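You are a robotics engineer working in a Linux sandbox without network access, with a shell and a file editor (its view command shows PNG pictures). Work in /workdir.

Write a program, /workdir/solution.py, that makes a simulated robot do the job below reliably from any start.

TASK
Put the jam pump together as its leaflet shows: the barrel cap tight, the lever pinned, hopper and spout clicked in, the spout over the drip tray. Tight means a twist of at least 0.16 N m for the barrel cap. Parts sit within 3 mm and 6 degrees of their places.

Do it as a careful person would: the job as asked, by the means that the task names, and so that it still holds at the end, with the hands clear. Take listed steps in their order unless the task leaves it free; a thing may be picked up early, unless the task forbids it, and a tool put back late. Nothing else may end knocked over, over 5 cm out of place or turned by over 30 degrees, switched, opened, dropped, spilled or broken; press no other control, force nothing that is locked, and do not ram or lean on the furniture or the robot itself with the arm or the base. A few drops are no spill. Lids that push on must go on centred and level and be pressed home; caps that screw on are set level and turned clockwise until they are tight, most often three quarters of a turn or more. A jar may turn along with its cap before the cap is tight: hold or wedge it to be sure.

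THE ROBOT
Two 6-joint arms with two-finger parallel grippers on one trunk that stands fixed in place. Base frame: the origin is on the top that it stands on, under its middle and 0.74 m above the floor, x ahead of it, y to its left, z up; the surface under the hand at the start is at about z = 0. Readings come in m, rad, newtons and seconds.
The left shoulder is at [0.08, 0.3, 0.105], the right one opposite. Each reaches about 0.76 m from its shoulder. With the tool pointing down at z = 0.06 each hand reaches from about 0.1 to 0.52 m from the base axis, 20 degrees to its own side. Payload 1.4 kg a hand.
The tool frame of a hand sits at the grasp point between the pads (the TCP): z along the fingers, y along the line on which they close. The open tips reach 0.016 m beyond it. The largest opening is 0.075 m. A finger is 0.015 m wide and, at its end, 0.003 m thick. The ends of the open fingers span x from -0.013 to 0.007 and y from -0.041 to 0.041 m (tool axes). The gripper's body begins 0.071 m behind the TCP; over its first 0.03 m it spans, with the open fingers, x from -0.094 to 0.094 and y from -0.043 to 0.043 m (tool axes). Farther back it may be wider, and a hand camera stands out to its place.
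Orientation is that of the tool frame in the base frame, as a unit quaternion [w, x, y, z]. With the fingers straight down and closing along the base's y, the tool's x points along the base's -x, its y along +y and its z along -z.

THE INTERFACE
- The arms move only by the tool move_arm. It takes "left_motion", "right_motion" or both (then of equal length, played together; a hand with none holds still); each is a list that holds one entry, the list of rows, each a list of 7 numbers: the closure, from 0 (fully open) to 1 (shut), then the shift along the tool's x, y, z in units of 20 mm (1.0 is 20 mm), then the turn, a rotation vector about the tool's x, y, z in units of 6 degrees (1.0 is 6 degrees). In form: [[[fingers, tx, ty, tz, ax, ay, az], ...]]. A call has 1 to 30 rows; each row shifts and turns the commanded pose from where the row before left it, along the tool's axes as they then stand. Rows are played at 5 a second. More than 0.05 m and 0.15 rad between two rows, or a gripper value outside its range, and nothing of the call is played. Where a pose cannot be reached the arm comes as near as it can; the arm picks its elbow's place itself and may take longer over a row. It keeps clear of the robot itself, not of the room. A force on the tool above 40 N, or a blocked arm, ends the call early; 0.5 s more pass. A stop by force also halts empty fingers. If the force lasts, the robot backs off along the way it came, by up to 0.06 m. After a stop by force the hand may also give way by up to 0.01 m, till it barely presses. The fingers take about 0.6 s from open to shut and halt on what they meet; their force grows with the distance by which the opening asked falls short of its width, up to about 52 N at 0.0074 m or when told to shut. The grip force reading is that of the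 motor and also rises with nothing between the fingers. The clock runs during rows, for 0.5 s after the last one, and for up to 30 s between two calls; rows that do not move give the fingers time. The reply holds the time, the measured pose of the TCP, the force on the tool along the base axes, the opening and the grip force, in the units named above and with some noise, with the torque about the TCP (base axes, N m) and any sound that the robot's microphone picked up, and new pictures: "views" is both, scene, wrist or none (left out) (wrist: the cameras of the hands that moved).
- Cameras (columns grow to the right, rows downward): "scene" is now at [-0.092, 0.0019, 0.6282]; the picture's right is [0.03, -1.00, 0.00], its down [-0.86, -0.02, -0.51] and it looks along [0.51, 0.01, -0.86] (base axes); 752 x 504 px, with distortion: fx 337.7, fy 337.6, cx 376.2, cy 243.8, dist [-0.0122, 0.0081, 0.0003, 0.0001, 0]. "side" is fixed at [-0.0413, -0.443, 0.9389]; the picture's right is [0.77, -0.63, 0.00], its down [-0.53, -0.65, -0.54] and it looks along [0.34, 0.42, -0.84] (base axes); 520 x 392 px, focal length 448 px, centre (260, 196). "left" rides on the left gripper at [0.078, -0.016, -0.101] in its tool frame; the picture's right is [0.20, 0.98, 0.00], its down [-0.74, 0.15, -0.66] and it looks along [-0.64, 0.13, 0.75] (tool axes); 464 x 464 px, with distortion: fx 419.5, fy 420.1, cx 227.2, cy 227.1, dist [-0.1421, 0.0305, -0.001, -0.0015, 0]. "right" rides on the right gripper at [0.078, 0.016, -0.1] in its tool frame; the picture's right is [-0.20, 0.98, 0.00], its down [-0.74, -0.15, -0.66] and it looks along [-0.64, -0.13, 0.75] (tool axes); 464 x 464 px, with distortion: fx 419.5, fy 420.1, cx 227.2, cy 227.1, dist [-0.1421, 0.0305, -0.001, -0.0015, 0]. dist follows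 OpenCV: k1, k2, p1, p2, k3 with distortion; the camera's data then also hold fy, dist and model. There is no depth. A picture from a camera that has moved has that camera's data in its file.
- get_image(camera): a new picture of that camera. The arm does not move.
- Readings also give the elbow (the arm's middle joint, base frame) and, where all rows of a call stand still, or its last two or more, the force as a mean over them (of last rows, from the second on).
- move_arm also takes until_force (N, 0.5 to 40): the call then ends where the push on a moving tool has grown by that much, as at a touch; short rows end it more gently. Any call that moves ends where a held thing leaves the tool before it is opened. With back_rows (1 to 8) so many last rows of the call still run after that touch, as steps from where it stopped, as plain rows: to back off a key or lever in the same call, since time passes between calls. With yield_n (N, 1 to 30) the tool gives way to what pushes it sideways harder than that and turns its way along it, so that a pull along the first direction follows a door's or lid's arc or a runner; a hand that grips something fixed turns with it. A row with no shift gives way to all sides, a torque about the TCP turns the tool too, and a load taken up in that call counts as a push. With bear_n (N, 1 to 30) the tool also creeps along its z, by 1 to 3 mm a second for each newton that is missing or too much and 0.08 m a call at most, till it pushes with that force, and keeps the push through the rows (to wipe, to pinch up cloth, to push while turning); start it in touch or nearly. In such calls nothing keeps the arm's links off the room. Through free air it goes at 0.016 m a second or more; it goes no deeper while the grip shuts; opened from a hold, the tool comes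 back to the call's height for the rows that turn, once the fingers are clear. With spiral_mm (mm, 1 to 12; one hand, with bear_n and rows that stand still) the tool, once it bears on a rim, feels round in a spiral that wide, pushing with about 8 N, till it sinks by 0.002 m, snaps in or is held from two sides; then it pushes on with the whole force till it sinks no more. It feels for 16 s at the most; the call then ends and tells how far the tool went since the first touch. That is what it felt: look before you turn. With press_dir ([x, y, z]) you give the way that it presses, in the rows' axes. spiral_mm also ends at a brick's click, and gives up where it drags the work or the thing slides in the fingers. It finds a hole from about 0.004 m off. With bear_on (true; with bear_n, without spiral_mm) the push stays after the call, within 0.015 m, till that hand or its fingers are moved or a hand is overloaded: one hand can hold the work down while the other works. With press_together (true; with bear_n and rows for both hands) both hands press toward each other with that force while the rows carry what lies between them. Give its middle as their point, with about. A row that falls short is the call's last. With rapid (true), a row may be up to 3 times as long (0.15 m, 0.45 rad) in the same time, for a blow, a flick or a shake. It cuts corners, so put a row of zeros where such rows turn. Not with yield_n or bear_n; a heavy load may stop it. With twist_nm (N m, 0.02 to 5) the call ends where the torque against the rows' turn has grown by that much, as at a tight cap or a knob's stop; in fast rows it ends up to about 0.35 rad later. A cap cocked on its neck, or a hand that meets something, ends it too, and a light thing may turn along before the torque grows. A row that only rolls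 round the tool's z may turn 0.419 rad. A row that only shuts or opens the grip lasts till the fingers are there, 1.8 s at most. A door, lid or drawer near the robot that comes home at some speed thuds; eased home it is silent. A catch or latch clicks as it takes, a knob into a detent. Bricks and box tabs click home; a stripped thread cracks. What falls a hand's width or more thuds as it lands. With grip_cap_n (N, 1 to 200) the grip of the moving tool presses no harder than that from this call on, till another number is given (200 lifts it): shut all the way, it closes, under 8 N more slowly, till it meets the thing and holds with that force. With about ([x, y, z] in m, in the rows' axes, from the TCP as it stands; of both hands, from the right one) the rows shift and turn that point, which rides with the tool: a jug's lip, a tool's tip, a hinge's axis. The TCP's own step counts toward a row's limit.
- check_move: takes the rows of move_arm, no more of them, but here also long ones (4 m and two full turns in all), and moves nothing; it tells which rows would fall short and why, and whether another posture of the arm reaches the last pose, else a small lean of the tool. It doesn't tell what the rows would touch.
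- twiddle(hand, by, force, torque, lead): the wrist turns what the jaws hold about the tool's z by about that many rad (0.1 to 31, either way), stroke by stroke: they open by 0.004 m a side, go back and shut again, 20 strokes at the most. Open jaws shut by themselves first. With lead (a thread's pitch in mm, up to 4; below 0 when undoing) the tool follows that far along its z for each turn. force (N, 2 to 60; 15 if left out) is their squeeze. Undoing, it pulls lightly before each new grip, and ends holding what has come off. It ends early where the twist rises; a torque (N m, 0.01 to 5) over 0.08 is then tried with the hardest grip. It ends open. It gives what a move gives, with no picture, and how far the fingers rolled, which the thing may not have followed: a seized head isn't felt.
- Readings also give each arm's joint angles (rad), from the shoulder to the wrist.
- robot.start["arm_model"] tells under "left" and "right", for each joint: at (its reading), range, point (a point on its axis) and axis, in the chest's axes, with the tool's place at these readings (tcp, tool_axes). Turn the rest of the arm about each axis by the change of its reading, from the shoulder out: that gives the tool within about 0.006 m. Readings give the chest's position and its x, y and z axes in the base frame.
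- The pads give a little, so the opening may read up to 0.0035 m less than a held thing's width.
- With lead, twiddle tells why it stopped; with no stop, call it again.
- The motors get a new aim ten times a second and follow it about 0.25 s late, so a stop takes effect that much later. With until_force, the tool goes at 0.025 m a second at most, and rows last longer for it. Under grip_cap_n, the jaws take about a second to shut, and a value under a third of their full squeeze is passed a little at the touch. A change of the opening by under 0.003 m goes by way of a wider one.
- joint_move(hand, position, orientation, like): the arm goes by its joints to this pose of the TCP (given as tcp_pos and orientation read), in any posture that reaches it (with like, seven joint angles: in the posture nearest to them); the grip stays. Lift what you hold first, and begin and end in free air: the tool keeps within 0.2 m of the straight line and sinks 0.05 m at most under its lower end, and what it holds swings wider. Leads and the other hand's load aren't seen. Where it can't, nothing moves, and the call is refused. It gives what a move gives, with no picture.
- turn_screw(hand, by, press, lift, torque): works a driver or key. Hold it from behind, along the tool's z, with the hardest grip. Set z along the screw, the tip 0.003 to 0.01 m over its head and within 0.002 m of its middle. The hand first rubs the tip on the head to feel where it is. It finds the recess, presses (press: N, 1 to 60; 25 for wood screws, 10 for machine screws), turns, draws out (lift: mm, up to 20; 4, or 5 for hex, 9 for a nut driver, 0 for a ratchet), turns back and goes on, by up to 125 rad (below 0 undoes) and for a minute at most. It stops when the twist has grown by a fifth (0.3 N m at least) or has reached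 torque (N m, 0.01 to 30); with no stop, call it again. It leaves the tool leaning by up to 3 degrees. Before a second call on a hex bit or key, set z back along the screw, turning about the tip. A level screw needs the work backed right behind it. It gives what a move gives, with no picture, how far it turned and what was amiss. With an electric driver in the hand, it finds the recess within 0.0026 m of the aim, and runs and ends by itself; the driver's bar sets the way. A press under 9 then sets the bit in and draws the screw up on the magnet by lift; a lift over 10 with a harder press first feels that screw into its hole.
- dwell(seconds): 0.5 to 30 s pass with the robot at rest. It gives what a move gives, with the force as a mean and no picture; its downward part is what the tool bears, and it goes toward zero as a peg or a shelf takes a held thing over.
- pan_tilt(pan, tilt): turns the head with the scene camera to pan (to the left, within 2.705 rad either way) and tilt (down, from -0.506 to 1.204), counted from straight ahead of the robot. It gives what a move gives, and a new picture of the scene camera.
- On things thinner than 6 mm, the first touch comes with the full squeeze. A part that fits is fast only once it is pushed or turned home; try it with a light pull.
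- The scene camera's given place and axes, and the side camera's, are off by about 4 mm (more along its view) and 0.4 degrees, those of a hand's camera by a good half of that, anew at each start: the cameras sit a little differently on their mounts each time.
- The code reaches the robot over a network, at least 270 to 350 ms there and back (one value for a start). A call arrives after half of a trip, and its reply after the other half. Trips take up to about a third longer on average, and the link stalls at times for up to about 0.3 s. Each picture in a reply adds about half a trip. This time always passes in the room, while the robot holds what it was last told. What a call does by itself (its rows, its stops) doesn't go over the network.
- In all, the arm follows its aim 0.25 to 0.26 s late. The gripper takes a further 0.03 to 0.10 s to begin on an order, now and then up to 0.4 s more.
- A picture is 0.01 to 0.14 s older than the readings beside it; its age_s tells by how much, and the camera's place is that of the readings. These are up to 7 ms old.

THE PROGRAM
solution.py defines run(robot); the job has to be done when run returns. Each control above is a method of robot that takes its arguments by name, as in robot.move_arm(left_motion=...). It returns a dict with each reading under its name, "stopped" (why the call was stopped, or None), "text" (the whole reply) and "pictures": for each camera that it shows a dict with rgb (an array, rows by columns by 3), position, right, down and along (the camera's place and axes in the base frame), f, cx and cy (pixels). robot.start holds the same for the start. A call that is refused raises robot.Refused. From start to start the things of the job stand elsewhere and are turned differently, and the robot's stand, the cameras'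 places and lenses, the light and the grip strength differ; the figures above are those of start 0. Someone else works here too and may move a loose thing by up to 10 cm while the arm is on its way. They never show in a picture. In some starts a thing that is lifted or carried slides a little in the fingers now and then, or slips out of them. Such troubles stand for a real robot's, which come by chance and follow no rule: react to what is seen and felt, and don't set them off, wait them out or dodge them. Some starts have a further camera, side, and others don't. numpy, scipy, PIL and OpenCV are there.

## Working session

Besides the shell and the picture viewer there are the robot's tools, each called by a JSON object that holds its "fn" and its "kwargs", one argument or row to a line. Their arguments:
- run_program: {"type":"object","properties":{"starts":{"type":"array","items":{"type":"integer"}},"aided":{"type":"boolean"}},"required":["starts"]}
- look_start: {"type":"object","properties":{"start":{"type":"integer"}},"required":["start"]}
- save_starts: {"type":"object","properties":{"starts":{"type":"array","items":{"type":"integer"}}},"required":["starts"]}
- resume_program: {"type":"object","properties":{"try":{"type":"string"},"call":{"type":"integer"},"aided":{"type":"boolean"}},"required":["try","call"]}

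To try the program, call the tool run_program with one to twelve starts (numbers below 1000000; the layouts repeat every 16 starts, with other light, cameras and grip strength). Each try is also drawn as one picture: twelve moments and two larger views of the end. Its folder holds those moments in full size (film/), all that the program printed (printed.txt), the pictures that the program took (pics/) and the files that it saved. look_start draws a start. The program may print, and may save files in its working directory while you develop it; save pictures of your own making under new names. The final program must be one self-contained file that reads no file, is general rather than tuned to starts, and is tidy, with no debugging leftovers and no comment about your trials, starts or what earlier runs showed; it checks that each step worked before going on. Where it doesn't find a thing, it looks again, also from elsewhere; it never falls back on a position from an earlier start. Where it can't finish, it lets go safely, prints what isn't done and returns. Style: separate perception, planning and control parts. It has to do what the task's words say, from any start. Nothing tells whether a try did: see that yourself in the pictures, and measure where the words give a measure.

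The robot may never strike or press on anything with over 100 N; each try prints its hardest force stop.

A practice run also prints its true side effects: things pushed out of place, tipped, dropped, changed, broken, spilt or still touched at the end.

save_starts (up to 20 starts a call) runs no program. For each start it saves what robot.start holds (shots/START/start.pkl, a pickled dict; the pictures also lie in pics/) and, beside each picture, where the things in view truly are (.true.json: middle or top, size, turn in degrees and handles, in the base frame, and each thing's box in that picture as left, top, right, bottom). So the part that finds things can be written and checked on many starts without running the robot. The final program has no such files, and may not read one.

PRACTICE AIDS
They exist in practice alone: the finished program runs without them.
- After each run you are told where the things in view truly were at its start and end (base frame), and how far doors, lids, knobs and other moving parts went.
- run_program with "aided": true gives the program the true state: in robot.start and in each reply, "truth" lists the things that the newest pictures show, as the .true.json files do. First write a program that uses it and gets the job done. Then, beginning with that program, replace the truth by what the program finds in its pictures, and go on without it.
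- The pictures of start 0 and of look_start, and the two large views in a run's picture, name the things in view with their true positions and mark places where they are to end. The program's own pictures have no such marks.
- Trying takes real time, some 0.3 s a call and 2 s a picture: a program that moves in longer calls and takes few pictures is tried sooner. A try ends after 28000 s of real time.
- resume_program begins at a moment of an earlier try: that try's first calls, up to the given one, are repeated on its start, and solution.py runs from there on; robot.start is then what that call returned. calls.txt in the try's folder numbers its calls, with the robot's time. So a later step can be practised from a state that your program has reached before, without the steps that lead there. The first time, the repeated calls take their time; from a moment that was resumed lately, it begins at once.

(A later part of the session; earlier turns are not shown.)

```bash
cd /workdir && cat src/36_finding.py
```

```text
# ======================================================================================
# Perception, part 4: finding things anywhere on the table by their colours and outlines
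# ======================================================================================

# The logarithms of red over green and of blue over green, less those of the table's wood.
TINTS = {"red": (1.1, 0.1), "blue": (-0.8, 0.9), "gold": (0.16, -0.85), "grey": (-0.19, 0.25)}
# The score at which a sighting is as likely true as false, from afar and from close by, and how far above that it is
# sure, or worth a second look.
LIKELY = {"base": (1.15, 1.15), "lid": (1.2, 1.1), "hopper": (1.0, 0.95), "lever": (1.25, 1.1), "tray": (1.22, 1.13),
          "cap": (1.2, 1.1), "piston": (1.2, 1.1), "spout": (1.25, 0.95), "pin": (1.3, 1.25), "cage": (1.2, 1.1),
          "ball": (1.55, 1.3)}
SURE, DOUBTFUL = 0.15, -0.35
BY_SIZE = ("lid", "hopper", "lever", "tray", "cap", "piston", "spout", "pin", "cage", "ball")
WORK_AREA = np.array([(-0.42, -0.55), (0.33, 0.75)])  # round the pump
CLOSE = 0.42


def lies_flat(frame):
    return frame[2, 2] > math.cos(2 * DEG) and frame[2, 3] < 0.004


def lying_spread(name, frame, shift, angle):
    """Covariance, in its own axes, of a thing that may have moved on the table by so many mm and degrees."""
    upright = name in ROUND_AXIS and abs(frame[2, 2]) > 0.999
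    level = adjoint(pose(rotation=frame[:3, :3].T))
    rocking = spread(1.5, np.array([4.0, 4.0, 0.01 if name in ROUND_AXIS else 1.5]))
    wobble = spread(0.01, 0.001) if lies_flat(frame) else rocking
    return level @ on_table(shift, 0.01 if upright else angle) @ level.T + wobble


def propped(name, frame, solids):
    """The pose that a part takes when it is laid so on the table but partly on other things; None if it is on none."""
    points, middle = apply(frame, SHAPES[name].cloud), apply(frame, np.mean(SHAPES[name].bounds, 0))
    heights = np.arange(1, 63, 2) * MM
    probes = (points[:, None] * (1, 1, 0) + np.outer(heights, EZ)).reshape(-1, 3)
    depths = -np.min([shape.distance(apply(inv(at), probes)) for shape, at in solids], 0).reshape(len(points), -1)
    if (depths * (heights > points[:, 2:])).max() < 0.003:
        return None
    x, y, _ = (points - middle).T
    clear = points[:, 2] - ((depths > 0) * (heights + MM)).max(1)
    rest = linprog([1, 0, 0], -np.c_[np.ones(len(x)), y, -x], clear, bounds=[(0, None), (-0.5, 0.5), (-0.5, 0.5)]).x
    return pose(middle + rest[0] * EZ, rot(np.r_[rest[1:], 0])) @ pose(-middle) @ frame


def paint(picture, shape, placed, margin=0):
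    """A canvas round the shape, with the number of the patch at each pixel counted from 1, and the canvas's corner."""
    hulls = [picture.project(apply(placed, corners)) for _, corners in shape.patches]
    pixels = np.concatenate(hulls)
    corner = np.floor(pixels.min(0)).astype(int) - margin
    canvas = np.zeros((np.ceil(pixels.max(0)).astype(int) + margin + 1 - corner)[::-1], np.uint8)
    for number, hull in enumerate(hulls, 1):
        cv2.fillConvexPoly(canvas, cv2.convexHull(np.rint(8 * (hull - corner)).astype(np.int32)), number, shift=3)
    return canvas, corner


def pixels_of(canvas, corner):
    return np.argwhere(canvas)[:, ::-1] + corner


def grown(mask, size):
    return cv2.dilate(mask.astype(np.uint8), cv2.getStructuringElement(cv2.MORPH_ELLIPSE, (2 * size + 1,) * 2)) > 0


@dataclasses.dataclass
class Sighting:
    name: str
    frame: np.ndarray
    score: float
    eye: np.ndarray
    chance: float = 1.0

    @property
    def merit(self):
        return self.score - LIKELY[self.name][int(self.is_close)]

    @property
    def middle(self):
        return apply(self.frame, np.mean(SHAPES[self.name].bounds, 0))

    @property
    def is_close(self):
        return np.linalg.norm(self.eye - self.middle) < CLOSE

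    def agrees(self, other):
        return self.name == other.name and np.linalg.norm(self.middle - other.middle) < 0.02

    def twins(self, rests):
        """The poses along the same line, on each side and either way round, that a long thing may be taken for."""
        frames = [turn(EZ, yaw_of(self.frame) + flip) @ rest for rest in rests for flip in (0, math.pi)]
        middle = np.mean(SHAPES[self.name].bounds, 0)
        return [shifted(frame, (self.middle - apply(frame, middle)) * (1, 1, 0)) for frame in frames]


SCORE = operator.attrgetter("score")


class Search:
    """One picture made ready for finding things: what is known is masked, the rest is sorted by colour."""

    def __init__(self, picture, camera, area, known):
        self.whole, self.picture, self.camera, self.back = picture, copy.copy(picture), camera, inv(camera)
        self.known = []
        grid = np.moveaxis(np.mgrid[:picture.height, :picture.width][::-1], 0, -1)
        self.ground = self.at_height(grid.reshape(-1, 2), 0.0).reshape(*grid.shape[:2], 3)
        self.on_table = ((self.ground[..., :2] > area[0]) & (self.ground[..., :2] < area[1])).all(-1)
        for shape, frame in known:
            self.cover(shape, frame)
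        self.maps = self._colour_maps()

    def at_height(self, pixels, height):
        rays = self.picture.rays(pixels) @ self.camera[:3, :3].T
        return self.camera[:3, 3] + rays * (self.camera[2, 3] - height) / np.maximum(-rays[:, 2:], 1e-3)

    def cover(self, shape, frame):
        """Masks a thing whose place is known."""
        canvas = np.zeros(self.picture.blocked.shape, np.uint8)
        for _, corners in shape.patches:
            local = apply(self.back @ frame, corners)
            ends = np.concatenate([local + share * (local[:, None] - local) for share in np.linspace(0, 0.5, 6)])
            ends = ends.reshape(-1, 3)[ends.reshape(-1, 3)[:, 2] > 0.12]
            if len(ends):
                cv2.fillConvexPoly(canvas, cv2.convexHull(np.rint(self.picture.project(ends)).astype(np.int32)), 1)
        self.picture.blocked = self.picture.blocked | grown(canvas, 2)
        self.picture.forget_edges()
        self.known.append((shape, self.back @ frame))

    def _hidden(self, points, margin):
        """For each known thing, which of the points (in the camera's axes) lie behind it."""
        return [shape.hides(apply(inv(placed), points), inv(placed)[:3, 3], margin) for shape, placed in self.known]

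    @property
    def open_table(self):
        return self.on_table & ~self.picture.blocked

    def _colour_maps(self):
        """For each colour, how much each pixel has of it, judged against the wood near by."""
        red, green, blue = np.moveaxis(cv2.GaussianBlur(np.log(self.picture.rgb + np.float32(8)), (0, 0), 0.6), -1, 0)
        tint = np.dstack([red - green, blue - green, green])
        usual = self.open_table & (np.abs(tint[..., :2] - (0.21, -0.34)) < 0.2).all(-1)
        tint -= np.median(tint[usual], 0) if usual.sum() > 500 else (0.21, -0.34, 4.8)
        wood = (usual & (np.linalg.norm(tint[..., :2], axis=-1) < 0.13)).astype(np.float32)[..., None]
        tint -= cv2.GaussianBlur(tint * wood, (0, 0), 15) / (cv2.GaussianBlur(wood, (0, 0), 15)[..., None] + 0.05)
        maps = {}
        for colour, usual in TINTS.items():
            share = tint[..., :2] @ usual / np.dot(usual, usual)
            aside = np.linalg.norm(tint[..., :2] - share[..., None] * usual, axis=-1)
            allowed = 0.04 + 0.25 * np.abs(share) * np.hypot(*usual)
            maps[colour] = np.clip((share - 0.22) / 0.33, 0, 1) * np.clip(2 - aside / allowed, 0, 1)
        maps["grey"] *= 1 - maps["blue"]
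        maps["black"] = np.clip((-tint[..., 2] - 0.6) / 0.5, 0, 1) * (1 - maps["blue"]) * (1 - maps["red"])
        return {colour: np.pad(plane.astype(np.float32), MAP_BORDER) for colour, plane in maps.items()}

    def blobs(self, colours):
        """The pixels of each patch of these colours on the open table."""
        inner = (slice(MAP_BORDER, -MAP_BORDER),) * 2
        mask = (np.max([self.maps[colour][inner] for colour in colours], 0) > 0.6) & self.open_table
        labels, _ = ndimage.label(grown(mask, 2))
        return [pixels_of((labels[box] == k) & mask[box], (box[1].start, box[0].start))
                for k, box in enumerate(ndimage.find_objects(labels), 1)]

    def _colours(self, shape, placed, reach=0):
        """How well the colours agree, for each shift by up to reach pixels, and the share of the shape in view."""
        margin = max(3, int(0.005 * self.picture.focal[0] / placed[2, 3]))
        canvas, corner = paint(self.picture, shape, placed, margin)
        outside, scores, weights = ~grown(canvas, 1), [np.full((2 * reach + 1,) * 2, 0.4)], [0.5]
        for colour in {colour for colour, _ in shape.patches} - {None}:
            mask = np.isin(canvas, [k for k, (own, _) in enumerate(shape.patches, 1) if own == colour])
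            inside, round_it = (pixels_of(part, corner) for part in (mask, grown(mask, margin) & outside))
            inside, round_it = (part[self.picture.shows(part, 0)] for part in (inside, round_it))
            scores.append(slide_over(lambda _: self.maps[colour], inside, reach, 60)
                          - 1.5 * slide_over(lambda _: self.maps[colour], round_it, reach, 60))
            weights.append(math.sqrt(len(inside)))
        return np.average(scores, 0, weights), self.picture.shows(pixels_of(canvas, corner), 0).mean()

    def judge(self, name, frame, shift=3.0, angle=6.0):
        """Fits a thing near a pose on the table, and scores its edges and colours; None if too little of it shows."""
        shape, placed = SHAPES[name], self.back @ frame
        if placed[2, 3] < 0.03 or self._colours(shape, placed)[1] < 0.3:
            return None
        hidden = self._hidden(apply(placed, shape.cloud), 5 * MM)
        others = [(*known, MM) for known, points in zip(self.known, hidden) if points.any()]
        fit = locate(self.whole, shape, placed, lying_spread(name, frame, shift, angle), others)
        if fit is None:
            return None
        points = apply(fit.placed, shape.cloud)
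        shown = self.whole.shows(self.whole.project(points), 0) & ~np.any(self._hidden(points, -MM), 0)
        colours, on_wood = self._colours(shape, fit.placed)
        score = 1.4 * fit.support + 0.6 * colours.item() - max(0.0, 0.92 - shown.mean()) - 0.2 * max(0.0, 0.9 - on_wood)
        return Sighting(name, self.camera @ fit.placed, score - 0.08 * (frame[2, 2] < -0.9), self.camera[:3, 3])

    def _moved_to(self, frame, point, pixel):
        """The frame slid over the table till a point of it shows at the pixel."""
        point = apply(frame, point)
        return shifted(frame, self.at_height(pixel, point[2])[0] - point)

    def _guesses(self, name, rests):
        """Scores and poses from sliding the thing, in each of its turns, over each blob of its colour and size."""
        shape, found = SHAPES[name], []
        colour = max((colour for colour, _ in shape.patches if colour), key=lambda c: c != "grey" and c != "black")
        corners = np.concatenate([corners for own, corners in shape.patches if own == colour])
        size = np.linalg.norm(np.ptp(corners, axis=0))
        for blob in self.blobs({colour, "black"} if name in ("lever", "hopper") else {colour}):
            centre, extent = (blob.min(0) + blob.max(0)) / 2, np.ptp(blob, axis=0).max() + 1
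            scale = self.picture.focal[0] / apply(self.back, self.at_height(centre, 0.0))[0, 2]
            if not 0.12 * size < extent / scale < 2 * size + 0.1 or len(blob) < 0.004 * (size * scale) ** 2 + 3:
                continue
            reach = min(MAP_BORDER, int(max(extent / 2, 0.55 * size * scale - extent / 2)) + 3)
            for rest in rests:
                count = 1 if name in ROUND_AXIS and abs(rest[2, 2]) > 0.99 else 36 if size > 0.1 else 24
                for yaw in np.arange(count // 2 if name == "tray" else count) * 2 * math.pi / count:
                    frame = self._moved_to(turn(EZ, yaw) @ rest, corners.mean(0), centre)
                    placed = self.back @ frame
                    bonus, _ = self._colours(shape, placed, reach)
                    for score, best in best_shifts(self.picture, shape, placed, reach, count=1, bonus=bonus):
                        pixel = self.picture.project(apply(best, corners.mean(0)))
                        found.append((score, self._moved_to(frame, corners.mean(0), pixel)))
        return sorted(found, key=lambda guess: -guess[0])

    def sightings(self, name, upset=False):
        """The likeliest poses of a thing in this picture, best first; an upset one may have toppled, or lean."""
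        rests, tried = [pose()] + (TOPPLED[name] if upset else []), []
        for _, frame in self._guesses(name, rests):
            if len(tried) < 6 and all(gap(frame, other)[0] > 0.015 or gap(frame, other)[1] > 0.4 for other in tried):
                tried.append(frame)
        seen = list(filter(None, (self.judge(name, frame) for frame in tried)))
        if seen and name == "lever":
            seen += filter(None, (self.judge(name, frame) for frame in max(seen, key=SCORE).twins(rests)))
        return sorted(filter(None, map(self._propped, seen) if upset else seen), key=SCORE, reverse=True)

    def _propped(self, seen):
        """The sighting anew with the part raised, if it overlaps something that it can only lie on."""
        frame = propped(seen.name, seen.frame, [(shape, self.camera @ placed) for shape, placed in self.known])
        if frame is None:
            return seen
        pixel = self.picture.project(apply(self.back, seen.middle))
        return self.judge(seen.name, self._moved_to(frame, np.mean(SHAPES[seen.name].bounds, 0), pixel))

    def clutter(self):
        """Boxes round whatever else lies on the open table, the higher the larger it is."""
        inner = (slice(MAP_BORDER, -MAP_BORDER),) * 2
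        mask = (np.max([plane[inner] for plane in self.maps.values()], 0) > 0.6) & self.open_table
        labels, count = ndimage.label(grown(~grown(~mask, 2), 2))
        for k in range(1, count + 1):
            middle, size, angle = cv2.minAreaRect(self.ground[labels == k][:, :2].astype(np.float32) / MM)
            if min(size) > 15:
                shape = Shape()
                shape.box(-size[0] / 2, size[0] / 2, -size[1] / 2, size[1] / 2, 0, np.clip(0.4 * min(size), 12, 65))
                yield shape, flat_pose(*np.multiply(middle, MM), angle * DEG)


class Finder:
    """Finds the parts that the belief lacks, and keeps book on where they may still be."""

    def __init__(self, belief, tracker):
        self.belief, self.tracker = belief, tracker
        self.area, self.cells, self.chances = np.array([(-0.2, -0.8), (0.75, 0.8)]), None, None
        self.leads, self.has_new_loss = [], False
        self.upset = {}  # for each part that has gone astray, the places at which it was missed

    @property
    def missing(self):
        return [name for name in BY_SIZE if name not in self.belief.parents]

    def search(self, picture):
        return Search(picture, self.belief.where(picture.camera), self.area, self._solids())

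    def _adopt(self, picture, sighting):
        name, frame = sighting.name, sighting.frame
        if lies_flat(frame):
            frame = flat_pose(*frame[:2, 3], yaw_of(frame))
        self.belief.put(name, None, frame, lying_spread(name, frame, 8, 8))
        self.tracker.follow(picture, name, least_points=10, least_support=0.3)
        self.leads = [lead for lead in self.leads
                      if lead.name != name and np.linalg.norm(lead.middle - sighting.middle) > 0.02]

    def find_base(self, picture):
        """Looks for the pump's base, and for the leaflet that stands behind it; returns whether the base shows."""
        seen = self.search(picture).sightings("base")
        if not seen or seen[0].merit < SURE:
            return False
        self._adopt(picture, seen[0])
        middle = self.belief.where("base")[:2, 3]
        self.belief.put("leaflet", None, flat_pose(*middle + (0.155, 0.03), 0), on_table(40, 3))
        self.area = middle + WORK_AREA
        cells = np.array(list(itertools.product(*(np.arange(*ends, 0.025) for ends in self.area.T), [0.008])))
        self.cells = cells[cdist(cells, [arm_root(hand) for hand in HANDS]).min(1) < 0.68]
        self._expect_near([middle], 0.35)
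        return True

    def _expect_near(self, places, radius):
        self.chances = 0.01 + np.exp(-0.5 * (cdist(self.cells[:, :2], places).min(1) / radius) ** 2)

    def lose(self, name):
        """The part is no longer where it was believed to be; it may have fallen over."""
        places = self.upset.setdefault(name, [])
        if name in self.belief.parents:
            places.append(bounding_ball(name, self.belief.where(name))[0][:2])
            self.belief.forget(name)
            self._expect_near([place for each in self.missing for place in self.upset.get(each, ())], 0.1)
        self.leads, self.has_new_loss = [], True

    def may_lean(self, name, clutter):
        """Whether a part that was found anew lies close to something, or has been missed before."""
        points = apply(self.belief.where(name), SHAPES[name].cloud)
        gaps = [shape.distance(apply(inv(frame), points)).min() for shape, frame in self._solids(name) + clutter]
        return name != "ball" and (min(gaps) < 0.012 or len(self.upset.get(name, ())) > 1)

    def check(self, picture):
        """Loses each loose part that the picture does not show where it lay."""
        for name in BY_SIZE:
            if self.belief.parents.get(name, "lost") is None and self.tracker.misses(picture, name):
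                self.lose(name)

    def _convinces(self, seen):
        """One clear view is enough, or two fair ones from different places; an upset part needs a close one."""
        if not seen.is_close:
            return seen.merit > SURE and seen.name not in self.upset
        others = [lead.merit for lead in self.leads if lead.agrees(seen) and np.linalg.norm(lead.eye - seen.eye) > 0.05]
        return seen.merit > SURE or any(seen.merit + other > 0 for other in others)

    def scan(self, picture):
        """Looks for all missing parts in a picture."""
        search = self.search(picture)
        points, _ = self.targets()
        clarity = self.clarity(picture, search.camera, points)
        self.chances *= 1 - 0.9 * np.minimum(3 * clarity[:len(self.cells)], 1)
        for lead, share in zip(self.leads, clarity[len(self.cells):]):
            lead.chance *= 1 - 0.9 * share
        for name in self.missing:
            seen = search.sightings(name, name in self.upset)
            leads = [lead for lead in self.leads if lead.name == name]
            seen += filter(None, (search.judge(name, lead.frame, 6, 10) for lead in leads[:4]))
            for each in seen if self.upset.get(name) else ():
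                each.score -= np.clip(cdist([each.middle[:2]], self.upset[name]).min() - 0.15, 0, 0.15)
            seen = sorted((each for each in seen if each.merit > DOUBTFUL), key=SCORE, reverse=True)
            if seen and self._convinces(seen[0]):
                self._adopt(picture, seen[0])
                search.cover(SHAPES[name], self.belief.where(name))
                continue
            for each in seen[:2]:
                repeats = sum(lead.is_close for lead in self.leads if lead.agrees(each))
                each.chance = 30 * math.exp(6 * min(each.merit, 0.3)) * 0.15 ** repeats
                self.leads = sorted(self.leads + [each], key=SCORE, reverse=True)

    def targets(self):
        """The places where a missing part may be, and their chances."""
        free = np.ones(len(self.cells), bool)
        for shape, frame in self._solids():
            free &= shape.distance(apply(inv(frame), self.cells)) > 0.008
        return np.vstack([self.cells] + [lead.middle for lead in self.leads]), \
            np.r_[self.chances * free, [lead.chance for lead in self.leads]]

    def _solids(self, but=None):
        things = [(SHAPES[name], self.belief.where(name)) for name in self.belief.things() if name != but]
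        walls = [(SURROUNDINGS, self.belief.where("leaflet"))] if "leaflet" in self.belief.parents else []
        return [(STAND, pose())] + things + walls

    def clarity(self, picture, camera, points, but=None, margin=0.008):
        """How well, from 0 to 1, such a picture shows each point when the camera is at that pose."""
        local = apply(inv(camera), points)
        shown = (local[:, 2] > 0.1) & picture.shows(picture.project(local), 30)
        for shape, frame in self._solids(but):
            back = inv(frame)
            shown[shown] = ~shape.hides(apply(back, points[shown]), apply(back, camera[:3, 3]), margin)
        distance = np.linalg.norm(local, axis=1)
        return shown * np.minimum(0.33 * camera[2, 3] / distance ** 2, 1)

    def focus(self):
        """The place round which a missing part is likeliest."""
        points, chances = self.targets()
        return points[(np.exp(-0.5 * (cdist(points, points) / 0.05) ** 2) @ chances * (chances > 0) + chances).argmax()]

    def give_up_on(self, place):
        self.chances[np.linalg.norm(self.cells - place, axis=1) < 0.05] *= 0.3
        for lead in self.leads:
            lead.chance *= 0.3 if np.linalg.norm(lead.middle - place) < 0.05 else 1.0

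    def colour_shares(self, picture, name, frames):
        """How much of a part's bright colour shows for each pose that it may have; 1 where none is in view."""
        search, shares = Search(picture, self.belief.where(picture.camera), self.area, []), []
        patches = [patch for patch in SHAPES[name].patches if patch[0] in ("red", "blue", "gold") and name not in FAINT]
        for frame in frames:
            values = []
            for colour, corners in patches:
                inward = corners.mean(0) - corners
                points = apply(frame, np.r_[corners + 0.1 * inward, corners + 0.4 * inward])
                points = points[self.clarity(picture, search.camera, points, name, -MM) > 0]
                x, y = np.rint(picture.project(apply(search.back, points))).astype(int).T + MAP_BORDER
                values += list(search.maps[colour][y, x])
            shares.append(np.mean(values) if len(values) > 8 else 1.0)
        return np.array(shares)

    def shows_ball(self, picture):
        """Whether the red of the ball shows in the pump's neck."""
        search = Search(picture, self.belief.where(picture.camera), self.area, [])
        top = apply(search.back @ self.belief.where("base"), np.r_[NECK, 74] * MM)
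        x, y = np.rint(picture.project(top)).astype(int) + MAP_BORDER
        return (search.maps["red"][y - 12:y + 13, x - 12:x + 13] > 0.6).sum() > 40
```

View /workdir/tmp/a.png

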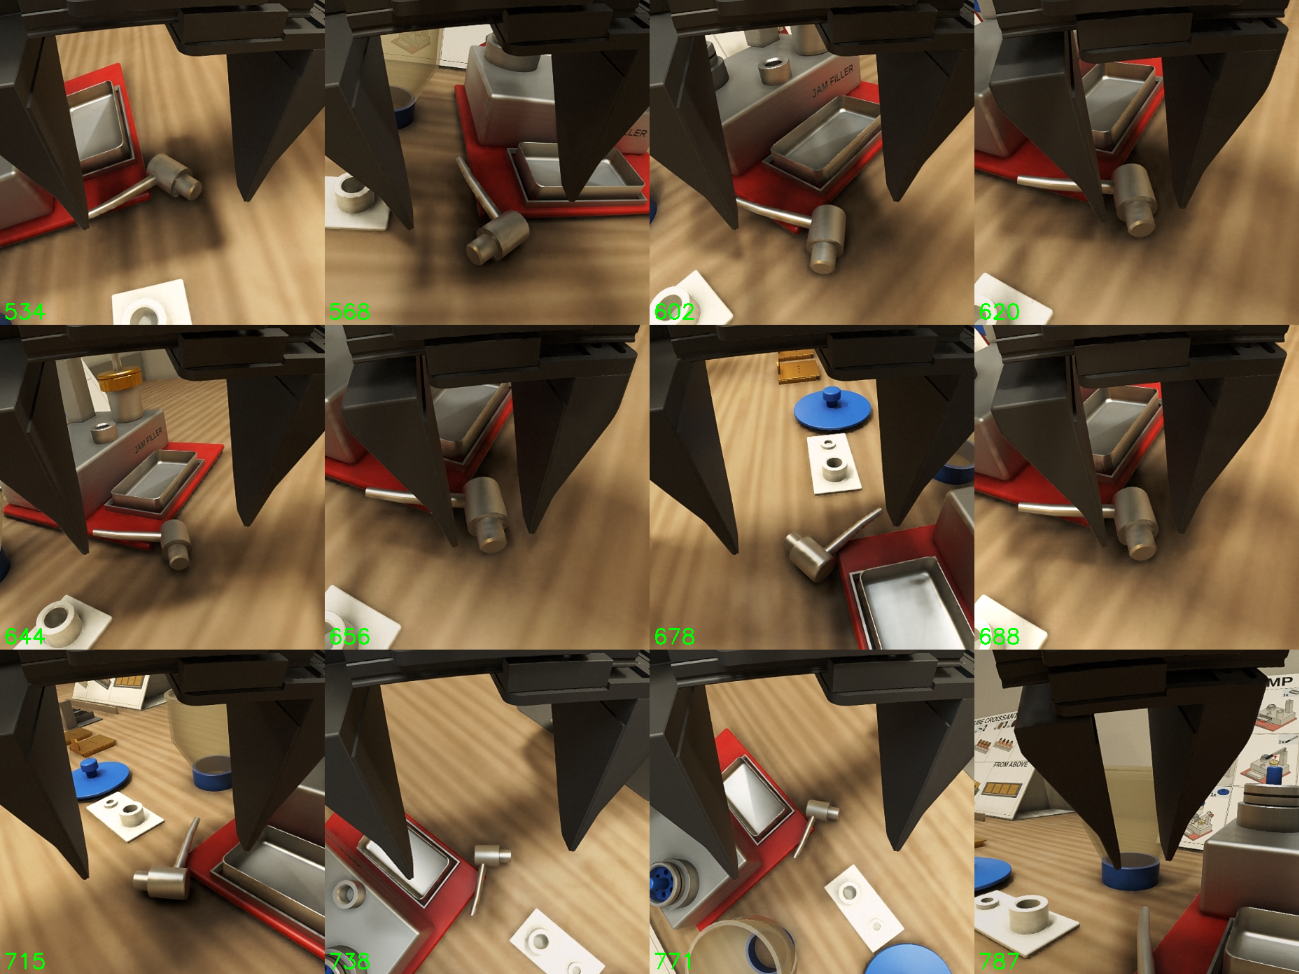

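```bash
cd /workdir && cat src/34_tracking.py && cat dev/hooks.py dev/main1.py && cat mk.sh
```

```text
# ======================================================================================
# Perception, part 3: following known things in new pictures
# ======================================================================================

LEAST_SUPPORT, CHANCE_SUPPORT, FEW_EDGES = 0.56, 0.42, 45
DROPS = np.arange(0, 22, 3) * MM         # how far a part may slide down in the fingers
FAINT = {"spout": 0.12, "hopper": 0.05}  # so much less is asked of a part that mirrors the table, or is clear


def finger_shape():
    """The sharp edges of the open fingers, as the hand's own camera sees them."""
    s = Shape(1.5)
    for sign in (-1, 1):
        inner = sign * FULL_OPENING / 2 / MM
        tip, knee = (6.35, inner + 2.07 * sign, 16), (8.06, inner + 6.24 * sign, -13.95)
        s.line(tip, knee, trim=2)
        s.line(knee, (9, inner + 20.95 * sign, -51.55), trim=4)
        s.line(tip, (6.35, inner, 16), trim=0.3)
        s.line((6.35, inner, 16), (-7.56, inner, 16), trim=1.5)
        s.line((-7.56, inner, 16), (-42, inner + 0.6 * sign, -30.7), trim=3)
    return s


def gripper_mask(picture, mount, opening, margin=4):
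    """The pixels of a wrist picture that the fingers and their rail cover."""
    pieces = [np.array([(x, y, z) for x, z in ((12, -61), (12, -75), (-3, -61)) for y in np.linspace(-70, 70, 15)])]
    for sign in (-1, 1):
        slices = [np.array([(x, sign * (opening / 2 / MM + y), z)
                            for x, y in ((back, 0), (front, 0), (front, thick), (back, 0.3 * thick))])
                  for z, back, front, thick in FINGER_SLICES]
        pieces += [np.r_[a, b] for a, b in zip(slices, slices[1:])]
    mask = np.zeros(picture.rgb.shape[:2], np.uint8)
    for piece in pieces:
        corners = np.rint(picture.project(apply(inv(mount), piece * MM))).astype(np.int32)
        cv2.fillConvexPoly(mask, cv2.convexHull(corners), 1)
    return cv2.dilate(mask, cv2.getStructuringElement(cv2.MORPH_ELLIPSE, (2 * margin + 1, 2 * margin + 1))) > 0


def bounding_ball(name, placed):
    low, high = SHAPES[name].bounds
    return apply(placed, (low + high) / 2), np.linalg.norm(high - low) / 2


def arms_mask(picture, belief):
    """The pixels that the arms and their loads cover, but for the hand that the camera rides on."""
    grid = np.moveaxis(np.mgrid[1.5:picture.height:4, 1.5:picture.width:4][::-1], 0, -1)
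    rays, back = picture.rays(grid), inv(belief.where(picture.camera))
    rays, covered = rays / np.linalg.norm(rays, axis=1, keepdims=True), np.zeros(len(rays), bool)
    for hand in HANDS:
        centres = arm_spheres(hand, belief.arm(hand).frames(belief.joints[hand]), belief.openings[hand])
        balls, load = list(zip(centres, SPHERE_RADII + 10 * MM)), belief.held(hand)
        balls += [bounding_ball(load, belief.where(load))] if load else []
        centres, radii = zip(*(balls[FOREARM_END:len(centres)] if belief.parents[picture.camera] == hand else balls))
        centres = apply(back, centres)
        covered |= (rays @ centres.T > np.sqrt(np.maximum((centres ** 2).sum(1) - np.square(radii), 0))).any(1)
    return cv2.resize(covered.reshape(grid.shape[:2]).astype(np.float32), (picture.width, picture.height)) > 0.3


def slide_spread(sits, slide, angle):
    """Covariance of a held part that may have slid and pivoted between the pads, from mm and degrees."""
    in_tool = adjoint(inv(sits))
    return in_tool @ spread(np.array([slide, 0.1 * slide + 0.1, slide]), np.array([0.4, 1, 0.3]) * angle) @ in_tool.T


class Tracker:
    """Fits shapes to pictures where the belief expects them, and hands good fits back to it."""

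    def __init__(self, belief):
        self.belief = belief

    def occluders(self, camera, name, placed):
        """The things that may stand between the camera and the named one."""
        back, out = inv(self.belief.where(camera)), []
        middle, radius = bounding_ball(name, placed)
        for other in self.belief.things():
            other_placed = back @ self.belief.where(other)
            other_middle, other_radius = bounding_ball(other, other_placed)
            share = np.clip(other_middle @ middle / (middle @ middle), 0, 1)
            if other != name and np.linalg.norm(other_middle - share * middle) < other_radius + share * radius:
                out.append((SHAPES[other], other_placed, -MM if self.belief.parents[name] == other else MM))
        holder = self.belief.parents[name]
        if holder in HANDS and holder != self.belief.parents[camera]:
            out.append((gripper_shape(self.belief.openings[holder]), back @ self.belief.where(holder), MM))
        return out

    def _floor(self, name, placed):
        """What a fit may be off by, however many edges agree: mostly in depth, most of all for the tray in a hand."""
        share = 0.003 if name == "base" else 0.04 if name == "tray" and self.belief.parents[name] in HANDS else 0.008
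        sight = share * np.r_[inv(placed)[:3, 3], 0, 0, 0]
        return spread(0.2, 0.12) + np.outer(sight, sight)

    def fit(self, picture, name, wider=0.0):
        expected, covariance = self.belief.expect(picture.camera, name)
        return locate(picture, SHAPES[name], expected, covariance + self._floor(name, expected) + wider,
                      self.occluders(picture.camera, name, expected))

    def _accept(self, picture, name, fit, least_points, least_support):
        if fit is None or fit.count < (10 if name == "ball" else least_points) or fit.surprise > 5.5 \
                or fit.support < least_support - FAINT.get(name, 0):
            return None
        self.belief.update(picture.camera, name, fit, self._floor(name, fit.placed))
        return fit

    def follow(self, picture, name, least_points=25, least_support=LEAST_SUPPORT):
        """Returns the fit if the picture shows the thing about where it is believed to be."""
        return self._accept(picture, name, self.fit(picture, name), least_points, least_support)

    def misses(self, picture, name):
        """Whether the picture should show the thing where it is believed to be, and clearly does not."""
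        fit = self.fit(picture, name)
        return bool(fit) and fit.count >= 20 and (fit.support < 0.53 - FAINT.get(name, 0) or fit.surprise > 5.5)

    def _fits_near(self, picture, name, places, covariance):
        """A fit near each of the places in the camera's axes, and its support, which is less for few edges."""
        others = self.occluders(picture.camera, name, places[0])
        fits = [refine(picture, SHAPES[name], placed, placed, covariance + self._floor(name, placed), others)
                for placed in places]
        supports = [np.average((fit.support + FAINT.get(name, 0), CHANCE_SUPPORT), weights=(fit.count, 12))
                    for fit in fits]
        return fits, np.array(supports)

    def fits_on_pump(self, picture, name, places, covariance):
        """Fits a part near each of the places; gives the poses in the base's frame, and their support."""
        base = self.belief.relative(picture.camera, "base")[0]
        fits, supports = self._fits_near(picture, name, base @ places, covariance)
        return inv(base) @ np.array([fit.placed for fit in fits]), supports

    def _follow_drop(self, picture, name):
        """Moves a held part down between the pads if the picture clearly shows it there."""
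        belief = self.belief
        down = belief.local(name)[:3, :3].T @ (-belief.where(belief.parents[name])[2, :3] * (1, 0, 1))
        along = np.pad(np.outer(down, down), (0, 3)) * (2 * MM) ** 2
        expected, covariance = belief.expect(picture.camera, name)
        places = [expected @ pose(drop * down) for drop in DROPS]
        _, supports = self._fits_near(picture, name, places, covariance + along)
        if supports.max() > max(supports[0] + 0.07, LEAST_SUPPORT):
            belief.nudge(name, DROPS[supports.argmax()] * down, along)

    def follow_held(self, picture, name):
        """Follows a held part; it is taken to have slid only where the picture speaks against its staying put."""
        self.belief.loosen(name, slide_spread(self.belief.local(name), 0.2, 0.4))
        self._follow_drop(picture, name)
        fit = self.fit(picture, name)
        if fit and fit.count >= 30 and (fit.support < 0.68 or fit.surprise > 3):
            slide = slide_spread(self.belief.local(name), 3, 7)
            slid = self.fit(picture, name, slide)
            support = np.interp(slid.count / max(0.8 * fit.count, FEW_EDGES), (0, 1), (CHANCE_SUPPORT, slid.support))
            if support > max(fit.support + (0.07 if fit.surprise < 4 else -0.02), 0.58):
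                self.belief.loosen(name, slide)
                fit = slid
        if fit and name != "ball" and fit.count < FEW_EDGES and fit.surprise > 2:
            return None
        return self._accept(picture, name, fit, 25, LEAST_SUPPORT)

    def follow_all(self, picture, but=()):
        """Follows the other things that are well in view and not yet well known."""
        for name in self.belief.things():
            expected, covariance = self.belief.expect(picture.camera, name)
            middle, _ = bounding_ball(name, expected)
            if name not in but and 0.05 < middle[2] < 0.45 and picture.shows(picture.project(middle)) \
                    and np.trace(covariance[:3, :3]) > (0.8 * MM) ** 2:
                self.follow(picture, name, least_points=40, least_support=0.62)

    def follow_fingers(self, picture, hand):
        """Finds how the camera sits on its mount from a picture of the fully open fingers."""
        picture.blocked = np.zeros_like(picture.blocked)
        expected, covariance = self.belief.expect(picture.camera, hand)
        floor = spread(0.3, 0.3)
        fit = locate(picture, finger_shape(), expected, covariance + floor)
        if fit and fit.support > LEAST_SUPPORT and fit.surprise < 4.5:
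            self.belief.update(picture.camera, hand, fit, floor)



# ---------------------------------------------------------------- dev only
import pickle, os, time, traceback, copy
def wrap(angle): return (angle + math.pi) % (2 * math.pi) - math.pi
np.set_printoptions(linewidth=200,suppress=True,precision=1)
NAME={'jam pump base':'base','drip tray':'tray','valve ball':'ball','valve cage':'cage','pump piston':'piston','barrel cap':'cap','pump lever':'lever','hinge pin':'pin','filling spout':'spout','jam hopper':'hopper','hopper lid':'lid'}
def truepose(t):
    n=t['name']; yaw=t['yaw']*DEG; off=0
    if n in('jam pump base','drip tray'): yaw+=np.pi/2
    if n=='pump lever': yaw+=np.pi/2; off=(.0715,0,0)
    if n=='hinge pin': yaw+=np.pi/2; off=(0,-.0055,0)
    if n=='filling spout': yaw+=np.pi/2; off=(.0255,0,0)
    if n=='leaflet': yaw+=np.pi/2; off=(-.0965,0,0)
    return flat_pose(*t['centre'][:2],yaw)@pose(off)
class Rec:
    def __init__(s,robot,n=0): s.robot=robot; s.start=robot.start; s.Refused=robot.Refused; s.n=n; s.f=open('rec.pkl','wb'); pickle.dump((0,'start',{},robot.start),s.f); s.truth={}; s.note(robot.start)
    def note(s,r):
        for t in r.get('truth') or []: s.truth[NAME.get(t['name'],t['name'])]=t
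    def __getattr__(s,k):
        def f(**a):
            if s.n>DEV.get('most',1150): log('GUARD'); raise Halt
            r=getattr(s.robot,k)(**a); s.n+=1; pickle.dump((s.n,k,a,r),s.f); s.f.flush(); s.note(r); DEV['r']=r
            extra=[l for l in r['text'].split('\n') if not l.startswith(('t:','left','right','chest','head','pictures'))]
            if extra or r.get('stopped'): log('   TEXT',' | '.join(extra)[:160])
            return r
        return f
DEV={'log':None,'rec':None,'depth':0}
def log(*a):
    if DEV['log'] is None: DEV['log']=open('log.txt','w')
    print('%4d'%(DEV['rec'].n if DEV['rec'] else 0),*a,file=DEV['log'],flush=True)
def desc(tool,base=np.eye(4)):
    R=base[:3,:3].T@tool[:3,:3]; y=R[:,1]; az=math.atan2(-y[0],y[1]); z=rot(-EZ*az)@R[:,2]
    return '%d/%d%s'%(round(az/DEG),round(math.atan2(z[0],-z[2])/DEG),'' if abs(y[2])<.02 else '/%d'%round(math.asin(y[2])/DEG))
def p6(F): v=log6(F); return '%s %s'%(v[:3]*1000,v[3:]/DEG)
def wrapm(cls,name):
    def deco(g):
        orig=getattr(cls,name); setattr(cls,name,lambda s,*a,**k: g(orig,s,*a,**k))
    return deco
def centre(b,name):
    lo,hi=SHAPES[name].bounds; return apply(b.where(name),(-.0255,0,.0205) if name=='spout' else (lo+hi)/2)
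def relerr(b,name):
    "belief minus truth of the part's middle, less the same for the base, in base axes"
    T=DEV['rec'].truth if DEV['rec'] else {}
    if name not in T or 'base' not in T or 'base' not in b.parents: return ''
    e=centre(b,name)-T[name]['centre']; return 'vs truth %s'%(b.where('base')[:3,:3].T@(e-(name!='base')*(centre(b,'base')-T['base']['centre'])*(1,1,0))*1000)
@wrapm(Tracker,'_accept')
def _(o,s,p,name,f,*a):
    b=s.belief; e,c=b.expect(p.camera,name); r=o(s,p,name,f,*a)
    pickle.dump((DEV['rec'].n if DEV['rec'] else 0,p.camera,name,e,f and f.placed,bool(r)),DEV.setdefault('fitfile',None) or DEV.update(fitfile=open('fits.pkl','wb')) or DEV['fitfile']); DEV['fitfile'].flush()
    log('     fit',p.camera[0],name,'OK ' if r else 'BAD',f and 'sup %.2f n %d sur %.1f d %s'%(f.support,f.count,f.surprise,p6(inv(e)@f.placed)),relerr(b,name))
    return r
@wrapm(Arm,'settle')
def _(o,s,tool,point=np.zeros(3),*a,**k):
    n=DEV['rec'].n; o(s,tool,point,*a,**k); log('    settle %d calls'%(DEV['rec'].n-n),(apply(s.tool,point)-apply(tool,point))*1000,'%.2f deg'%(gap(s.tool,tool)[1]/DEG),'sag',(s.lag.mean[:,0]/DEG*10).round(),'play',(s.lag.mean[:,1]/DEG*10).round())
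@wrapm(Arm,'bear')
def _(o,s,tool,point,force,*a):
    r=o(s,tool,point,force,*a); B=s.belief.where('base'); log('    bear F%.1f'%np.linalg.norm(force),'at',apply(inv(B)@r,point)*1000,'off',B[:3,:3].T@(apply(r,point)-apply(tool,point))*1000,'rot',B[:3,:3].T@r[:3,:3]@rotvec(inv(tool)@r)/DEG,'Fread',B[:3,:3].T@DEV['r'][s.hand+'_contact_force'],'w %.1f'%(s.width*1000),'Tz %.2f'%DEV['r'][s.hand+'_ft_torque'][2]); return r
@wrapm(Arm,'shut')
def _(o,s,f,w):
    r=o(s,f,w); log('    shut w %.1f F %.1f'%(s.width*1000,DEV['r'][s.hand+'_grasp_force']),r); return r
@wrapm(Hands,'route')
def _(o,s,h,g):
    t=time.time(); r=o(s,h,g); log('    route',h,r and len(r),'%.1fs'%(time.time()-t)); return r
@wrapm(Job,'_next_move')
def _(o,s,st):
    t=time.time(); m=o(s,st); log('  MOVE',m.step.name,'%.2f'%m.rating,m.hand,m.grasp is not None and (desc(m.tool(s.belief.where(m.step.name))),m.grasp[:3,3]*1000),m.rest is not None and (m.rest[:2,3]*1000,round(yaw_of(m.rest)/DEG)),'' if m.carries else 'PINCH' if m.meeting is None else 'MEET '+p6(m.meeting),'%.1fs'%(time.time()-t)); return m
def terr(name,F):
    T=DEV['rec'].truth if DEV['rec'] else {}
    if name not in T: return ''
    lo,hi=SHAPES[name].bounds; return 'err %.0f tilt %.0f/%s'%(np.linalg.norm(apply(F,(lo+hi)/2)-T[name]['centre'])*1000,tilt_of(F)/DEG,T[name].get('tilt'))+('' if name in ROUND_AXIS else ' yaw %.0f'%(wrap(yaw_of(F)-yaw_of(truepose(T[name])))/DEG))
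@wrapm(Finder,'_convinces')
def _(o,s,seen):
    r=o(s,seen); log('   sight',seen.name,'%.2f'%seen.score,'YES' if r else 'no ','close' if seen.is_close else 'far',terr(seen.name,seen.frame)); return r
@wrapm(Finder,'scan')
def _(o,s,p):
    t=time.time(); o(s,p); log('  scan',p.camera,'missing',s.missing,'%.1fs'%(time.time()-t))
@wrapm(Finder,'focus')
def _(o,s):
    r=o(s); log('  focus',r*1000); return r
@wrapm(Finder,'lose')
def _(o,s,n):
    log('  LOSE',n,DEV['rec'].truth.get(n)); o(s,n)
@wrapm(Finder,'shows_ball')
def _(o,s,p):
    r=o(s,p); log('   ball shows',r); return r
@wrapm(Tracker,'misses')
def _(o,s,p,n):
    f=s.fit(p,n); r=o(s,p,n); log('   misses',n,r,f and 'sup %.2f n %d sur %.1f'%(f.support,f.count,f.surprise)); return r
@wrapm(Scout,'inspect')
def _(o,s,st,*a):
    r=o(s,st,*a); log('  INSPECT',st.name,r,np.array(st.misfit(s.belief.local(st.name)))*(1000,1000,1/DEG),truemis(st)); return r
@wrapm(Scout,'_seating')
def _(o,s,p,st,sl):
    r=o(s,p,st,sl); log('   seating',st.name,r is not None and '%.2f'%r,'slant %.2f'%s._slant(st,s.belief.where(p.camera)[:3,3]),np.array(st.misfit(s.belief.local(st.name)))*(1000,1000,1/DEG),relerr(s.belief,st.name)); return r
def truemis(st):
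    T=DEV['rec'].truth
    if st.name not in T: return ''
    B=truepose(T['base']); lo,hi=SHAPES[st.name].bounds; t=T[st.name]
    return 'TRUE off %s tilt %s'%((apply(inv(B),t['centre'])-apply(st.home,(lo+hi)/2))*1000,t.get('tilt'))+('' if st.name in ROUND_AXIS else ' yaw %.0f'%(wrap(yaw_of(truepose(t))-yaw_of(B))/DEG))
_oldinit=Trouble.__init__
def _tinit(s,*a): _oldinit(s,*a); log('TROUBLE',*a)
Trouble.__init__=_tinit
@wrapm(Hands,'push')
def _(o,s,h,*a):
    n=s.belief.held(h); log('   push',n,desc(s.arms[h].tool,s.belief.where('base')),'in hand',p6(s.belief.local(n)),relerr(s.belief,n)); o(s,h,*a)
@wrapm(Hands,'insert')
def _(o,s,h,st):
    r=o(s,h,st); log('   inserted',st.name,'short %.1f'%(r*1000),DEV['rec'].truth.get(st.name,{}).get('foot_top_z')); return r
@wrapm(Arm,'sweep')
def _(o,s,tools,*a,**k):
    y=s.tool; r=o(s,tools,*a,**k); log('    sweep %d rows %.0f deg'%(len(tools),gap(y,s.tool)[1]/DEG),'F',DEV['r'][s.hand+'_contact_force'],'Tz',s.twist,'z %.1f'%(s.tool[2,3]*1000)); return r
def checkpoint(J,tag):
    L=J.link; lens={h:{k:v for k,v in vars(p).items() if k not in('tone','_edge_maps','rgb')} for h,p in J.scout.lenses.items()}
    pickle.dump((DEV['rec'].n,vars(J.belief),{h:(a.aim,a.closure,a.least_width,vars(a.lag)) for h,a in L.arms.items()},[(sh.bounds,F) for sh,F in J.planner.clutter],
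                 {k:getattr(J.finder,k) for k in('area','cells','chances','upset')},lens,[st.name for st in J.to_do]),open('ck_%s.pkl'%tag,'wb')); log('CHECKPOINT',tag,'cpu %.0f'%time.process_time())
def restore(J,ck):
    vars(J.belief).update(ck[1]); vars(J.finder).update(ck[4]); J.finder.upset=dict(J.finder.upset) if isinstance(J.finder.upset,dict) else {}; J.to_do=[STEP[n] for n in ck[6]]
    for h,(aim,cl,lw,lag) in ck[2].items(): a=J.link.arms[h]; a.aim,a.closure,a.least_width=aim,cl,lw; vars(a.lag).update(lag)
    for (lo,hi),F in ck[3]: sh=Shape(); sh.box(*np.c_[lo,hi].ravel()*1000); J.planner.clutter.append((sh,F))
    for h,d in ck[5].items(): p=Picture.__new__(Picture); vars(p).update(d); J.scout.lenses[h]=p
@wrapm(Finder,'scan')
def _(o,s,p):
    T=DEV['rec'].truth; b=s.belief
    pickle.dump(dict(n=DEV['rec'].n,cam=p.camera,data=DEV['r']['pictures'][p.camera.split()[0]],blocked=np.packbits(p.blocked),camera=b.where(p.camera),area=s.area,things={n:b.where(n) for n in b.things()},truth=copy.deepcopy(T),missing=s.missing),open('scan_%03d.pkl'%DEV['rec'].n,'wb')); o(s,p)
# ---- injected drops (cfg drops={start:[names]})
import random
@wrapm(Arm,'follow')
def _(o,s,way):
    n=s.belief.held(s.hand); st=int(re.search(r'start(\d+)',os.getcwd())[1]) if 'start' in os.getcwd() else -1
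    todo=DEV.setdefault('drops',list(DEV.get('cfg',{}).get('drops',{}).get(st,())))
    if n in todo and s.grips: todo.remove(n); DEV['drop']=random.Random(st*100+len(n)+len(todo)).randint(3,13)
    try: return o(s,way)
    finally:
        if DEV.pop('drop',None) is not None: todo.append(n)
@wrapm(Arm,'play')
def _(o,s,aims,**k):
    left=DEV.get('drop')
    if left is None: return o(s,aims,**k)
    if left>len(aims): DEV['drop']-=len(aims); return o(s,aims,**k)
    DEV.pop('drop'); part=(list(aims)+[aims[-1]]*3)[:left+2]; steps=s._steps(part)/np.repeat([ROW_SHIFT,ROW_TURN],3); c=float(np.clip(1-(s.width+.012)/.075,0,1))
    rows=[[1.0 if i<left-1 else c,*map(float,x)] for i,x in enumerate(steps)]+[[c]+[0.]*6]*2+[[1.0]+[0.]*6]*4
    s.link.call('move_arm',**{s.hand+'_motion':[rows]}); s.aim=part[-1].copy(); log('  INJECTED DROP',s.belief.held(s.hand),'at',s.tool[:3,3]*1000,'over base',apply(inv(s.belief.where('base')),s.tool[:3,3])*1000)
    return o(s,[s.aim])
@wrapm(Scout,'_study')
def _(o,s,st):
    a=terr(st.name,s.belief.where(st.name)); o(s,st); log('  STUDY',st.name,a,'->',terr(st.name,s.belief.where(st.name)))
class Halt(Exception): pass
def run(robot):
    cfg=DEV['cfg']=eval(open('/workdir/dev/cfg.txt').read()); ck=cfg.get('ck') and pickle.load(open('/workdir/runs/%s/ck_%s.pkl'%cfg['ck'],'rb'))
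    rec=DEV['rec']=Rec(robot,ck[0] if ck else 0); DEV['r']=robot.start; J=Job(rec)
    if ck: restore(J,ck); J.scout.wake=lambda:None; J.scout.survey=lambda:True
    persist=J._persist
    def p(action):
        if isinstance(action,functools.partial):
            name=J.to_do[0].name if action.func.__name__=='_advance' else 'review'; checkpoint(J,name)
            if name=='tray':
                for n in J.belief.things(): log('   belief',n,terr(n,J.belief.where(n)))
                log('   clutter',[(tuple((F[:2,3]*1000).round()),tuple((sh.bounds[1]*(2000,2000,1000)).round())) for sh,F in J.planner.clutter].__repr__().replace('np.float64','').replace('.0',''))
            if cfg.get('stop')==name: raise Halt
            if cfg.get('before'): exec(open('/workdir/dev/'+cfg['before']).read(),globals()); before(J,name)
            log('STEP',name)
        persist(action)
    J._persist=p
    try: J.run(); log('END',[st.name for st in J.to_do],[truemis(st) for st in STEPS])
    except Halt: pass
    except Exception: log(traceback.format_exc()); print('CRASH')
#!/bin/bash
# dev build; argument: cfg dict
cd /workdir; ./build.sh; cat lib.py dev/hooks.py dev/main1.py > solution.py; echo "${1:-dict()}" > dev/cfg.txt; python -c "import solution"
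```

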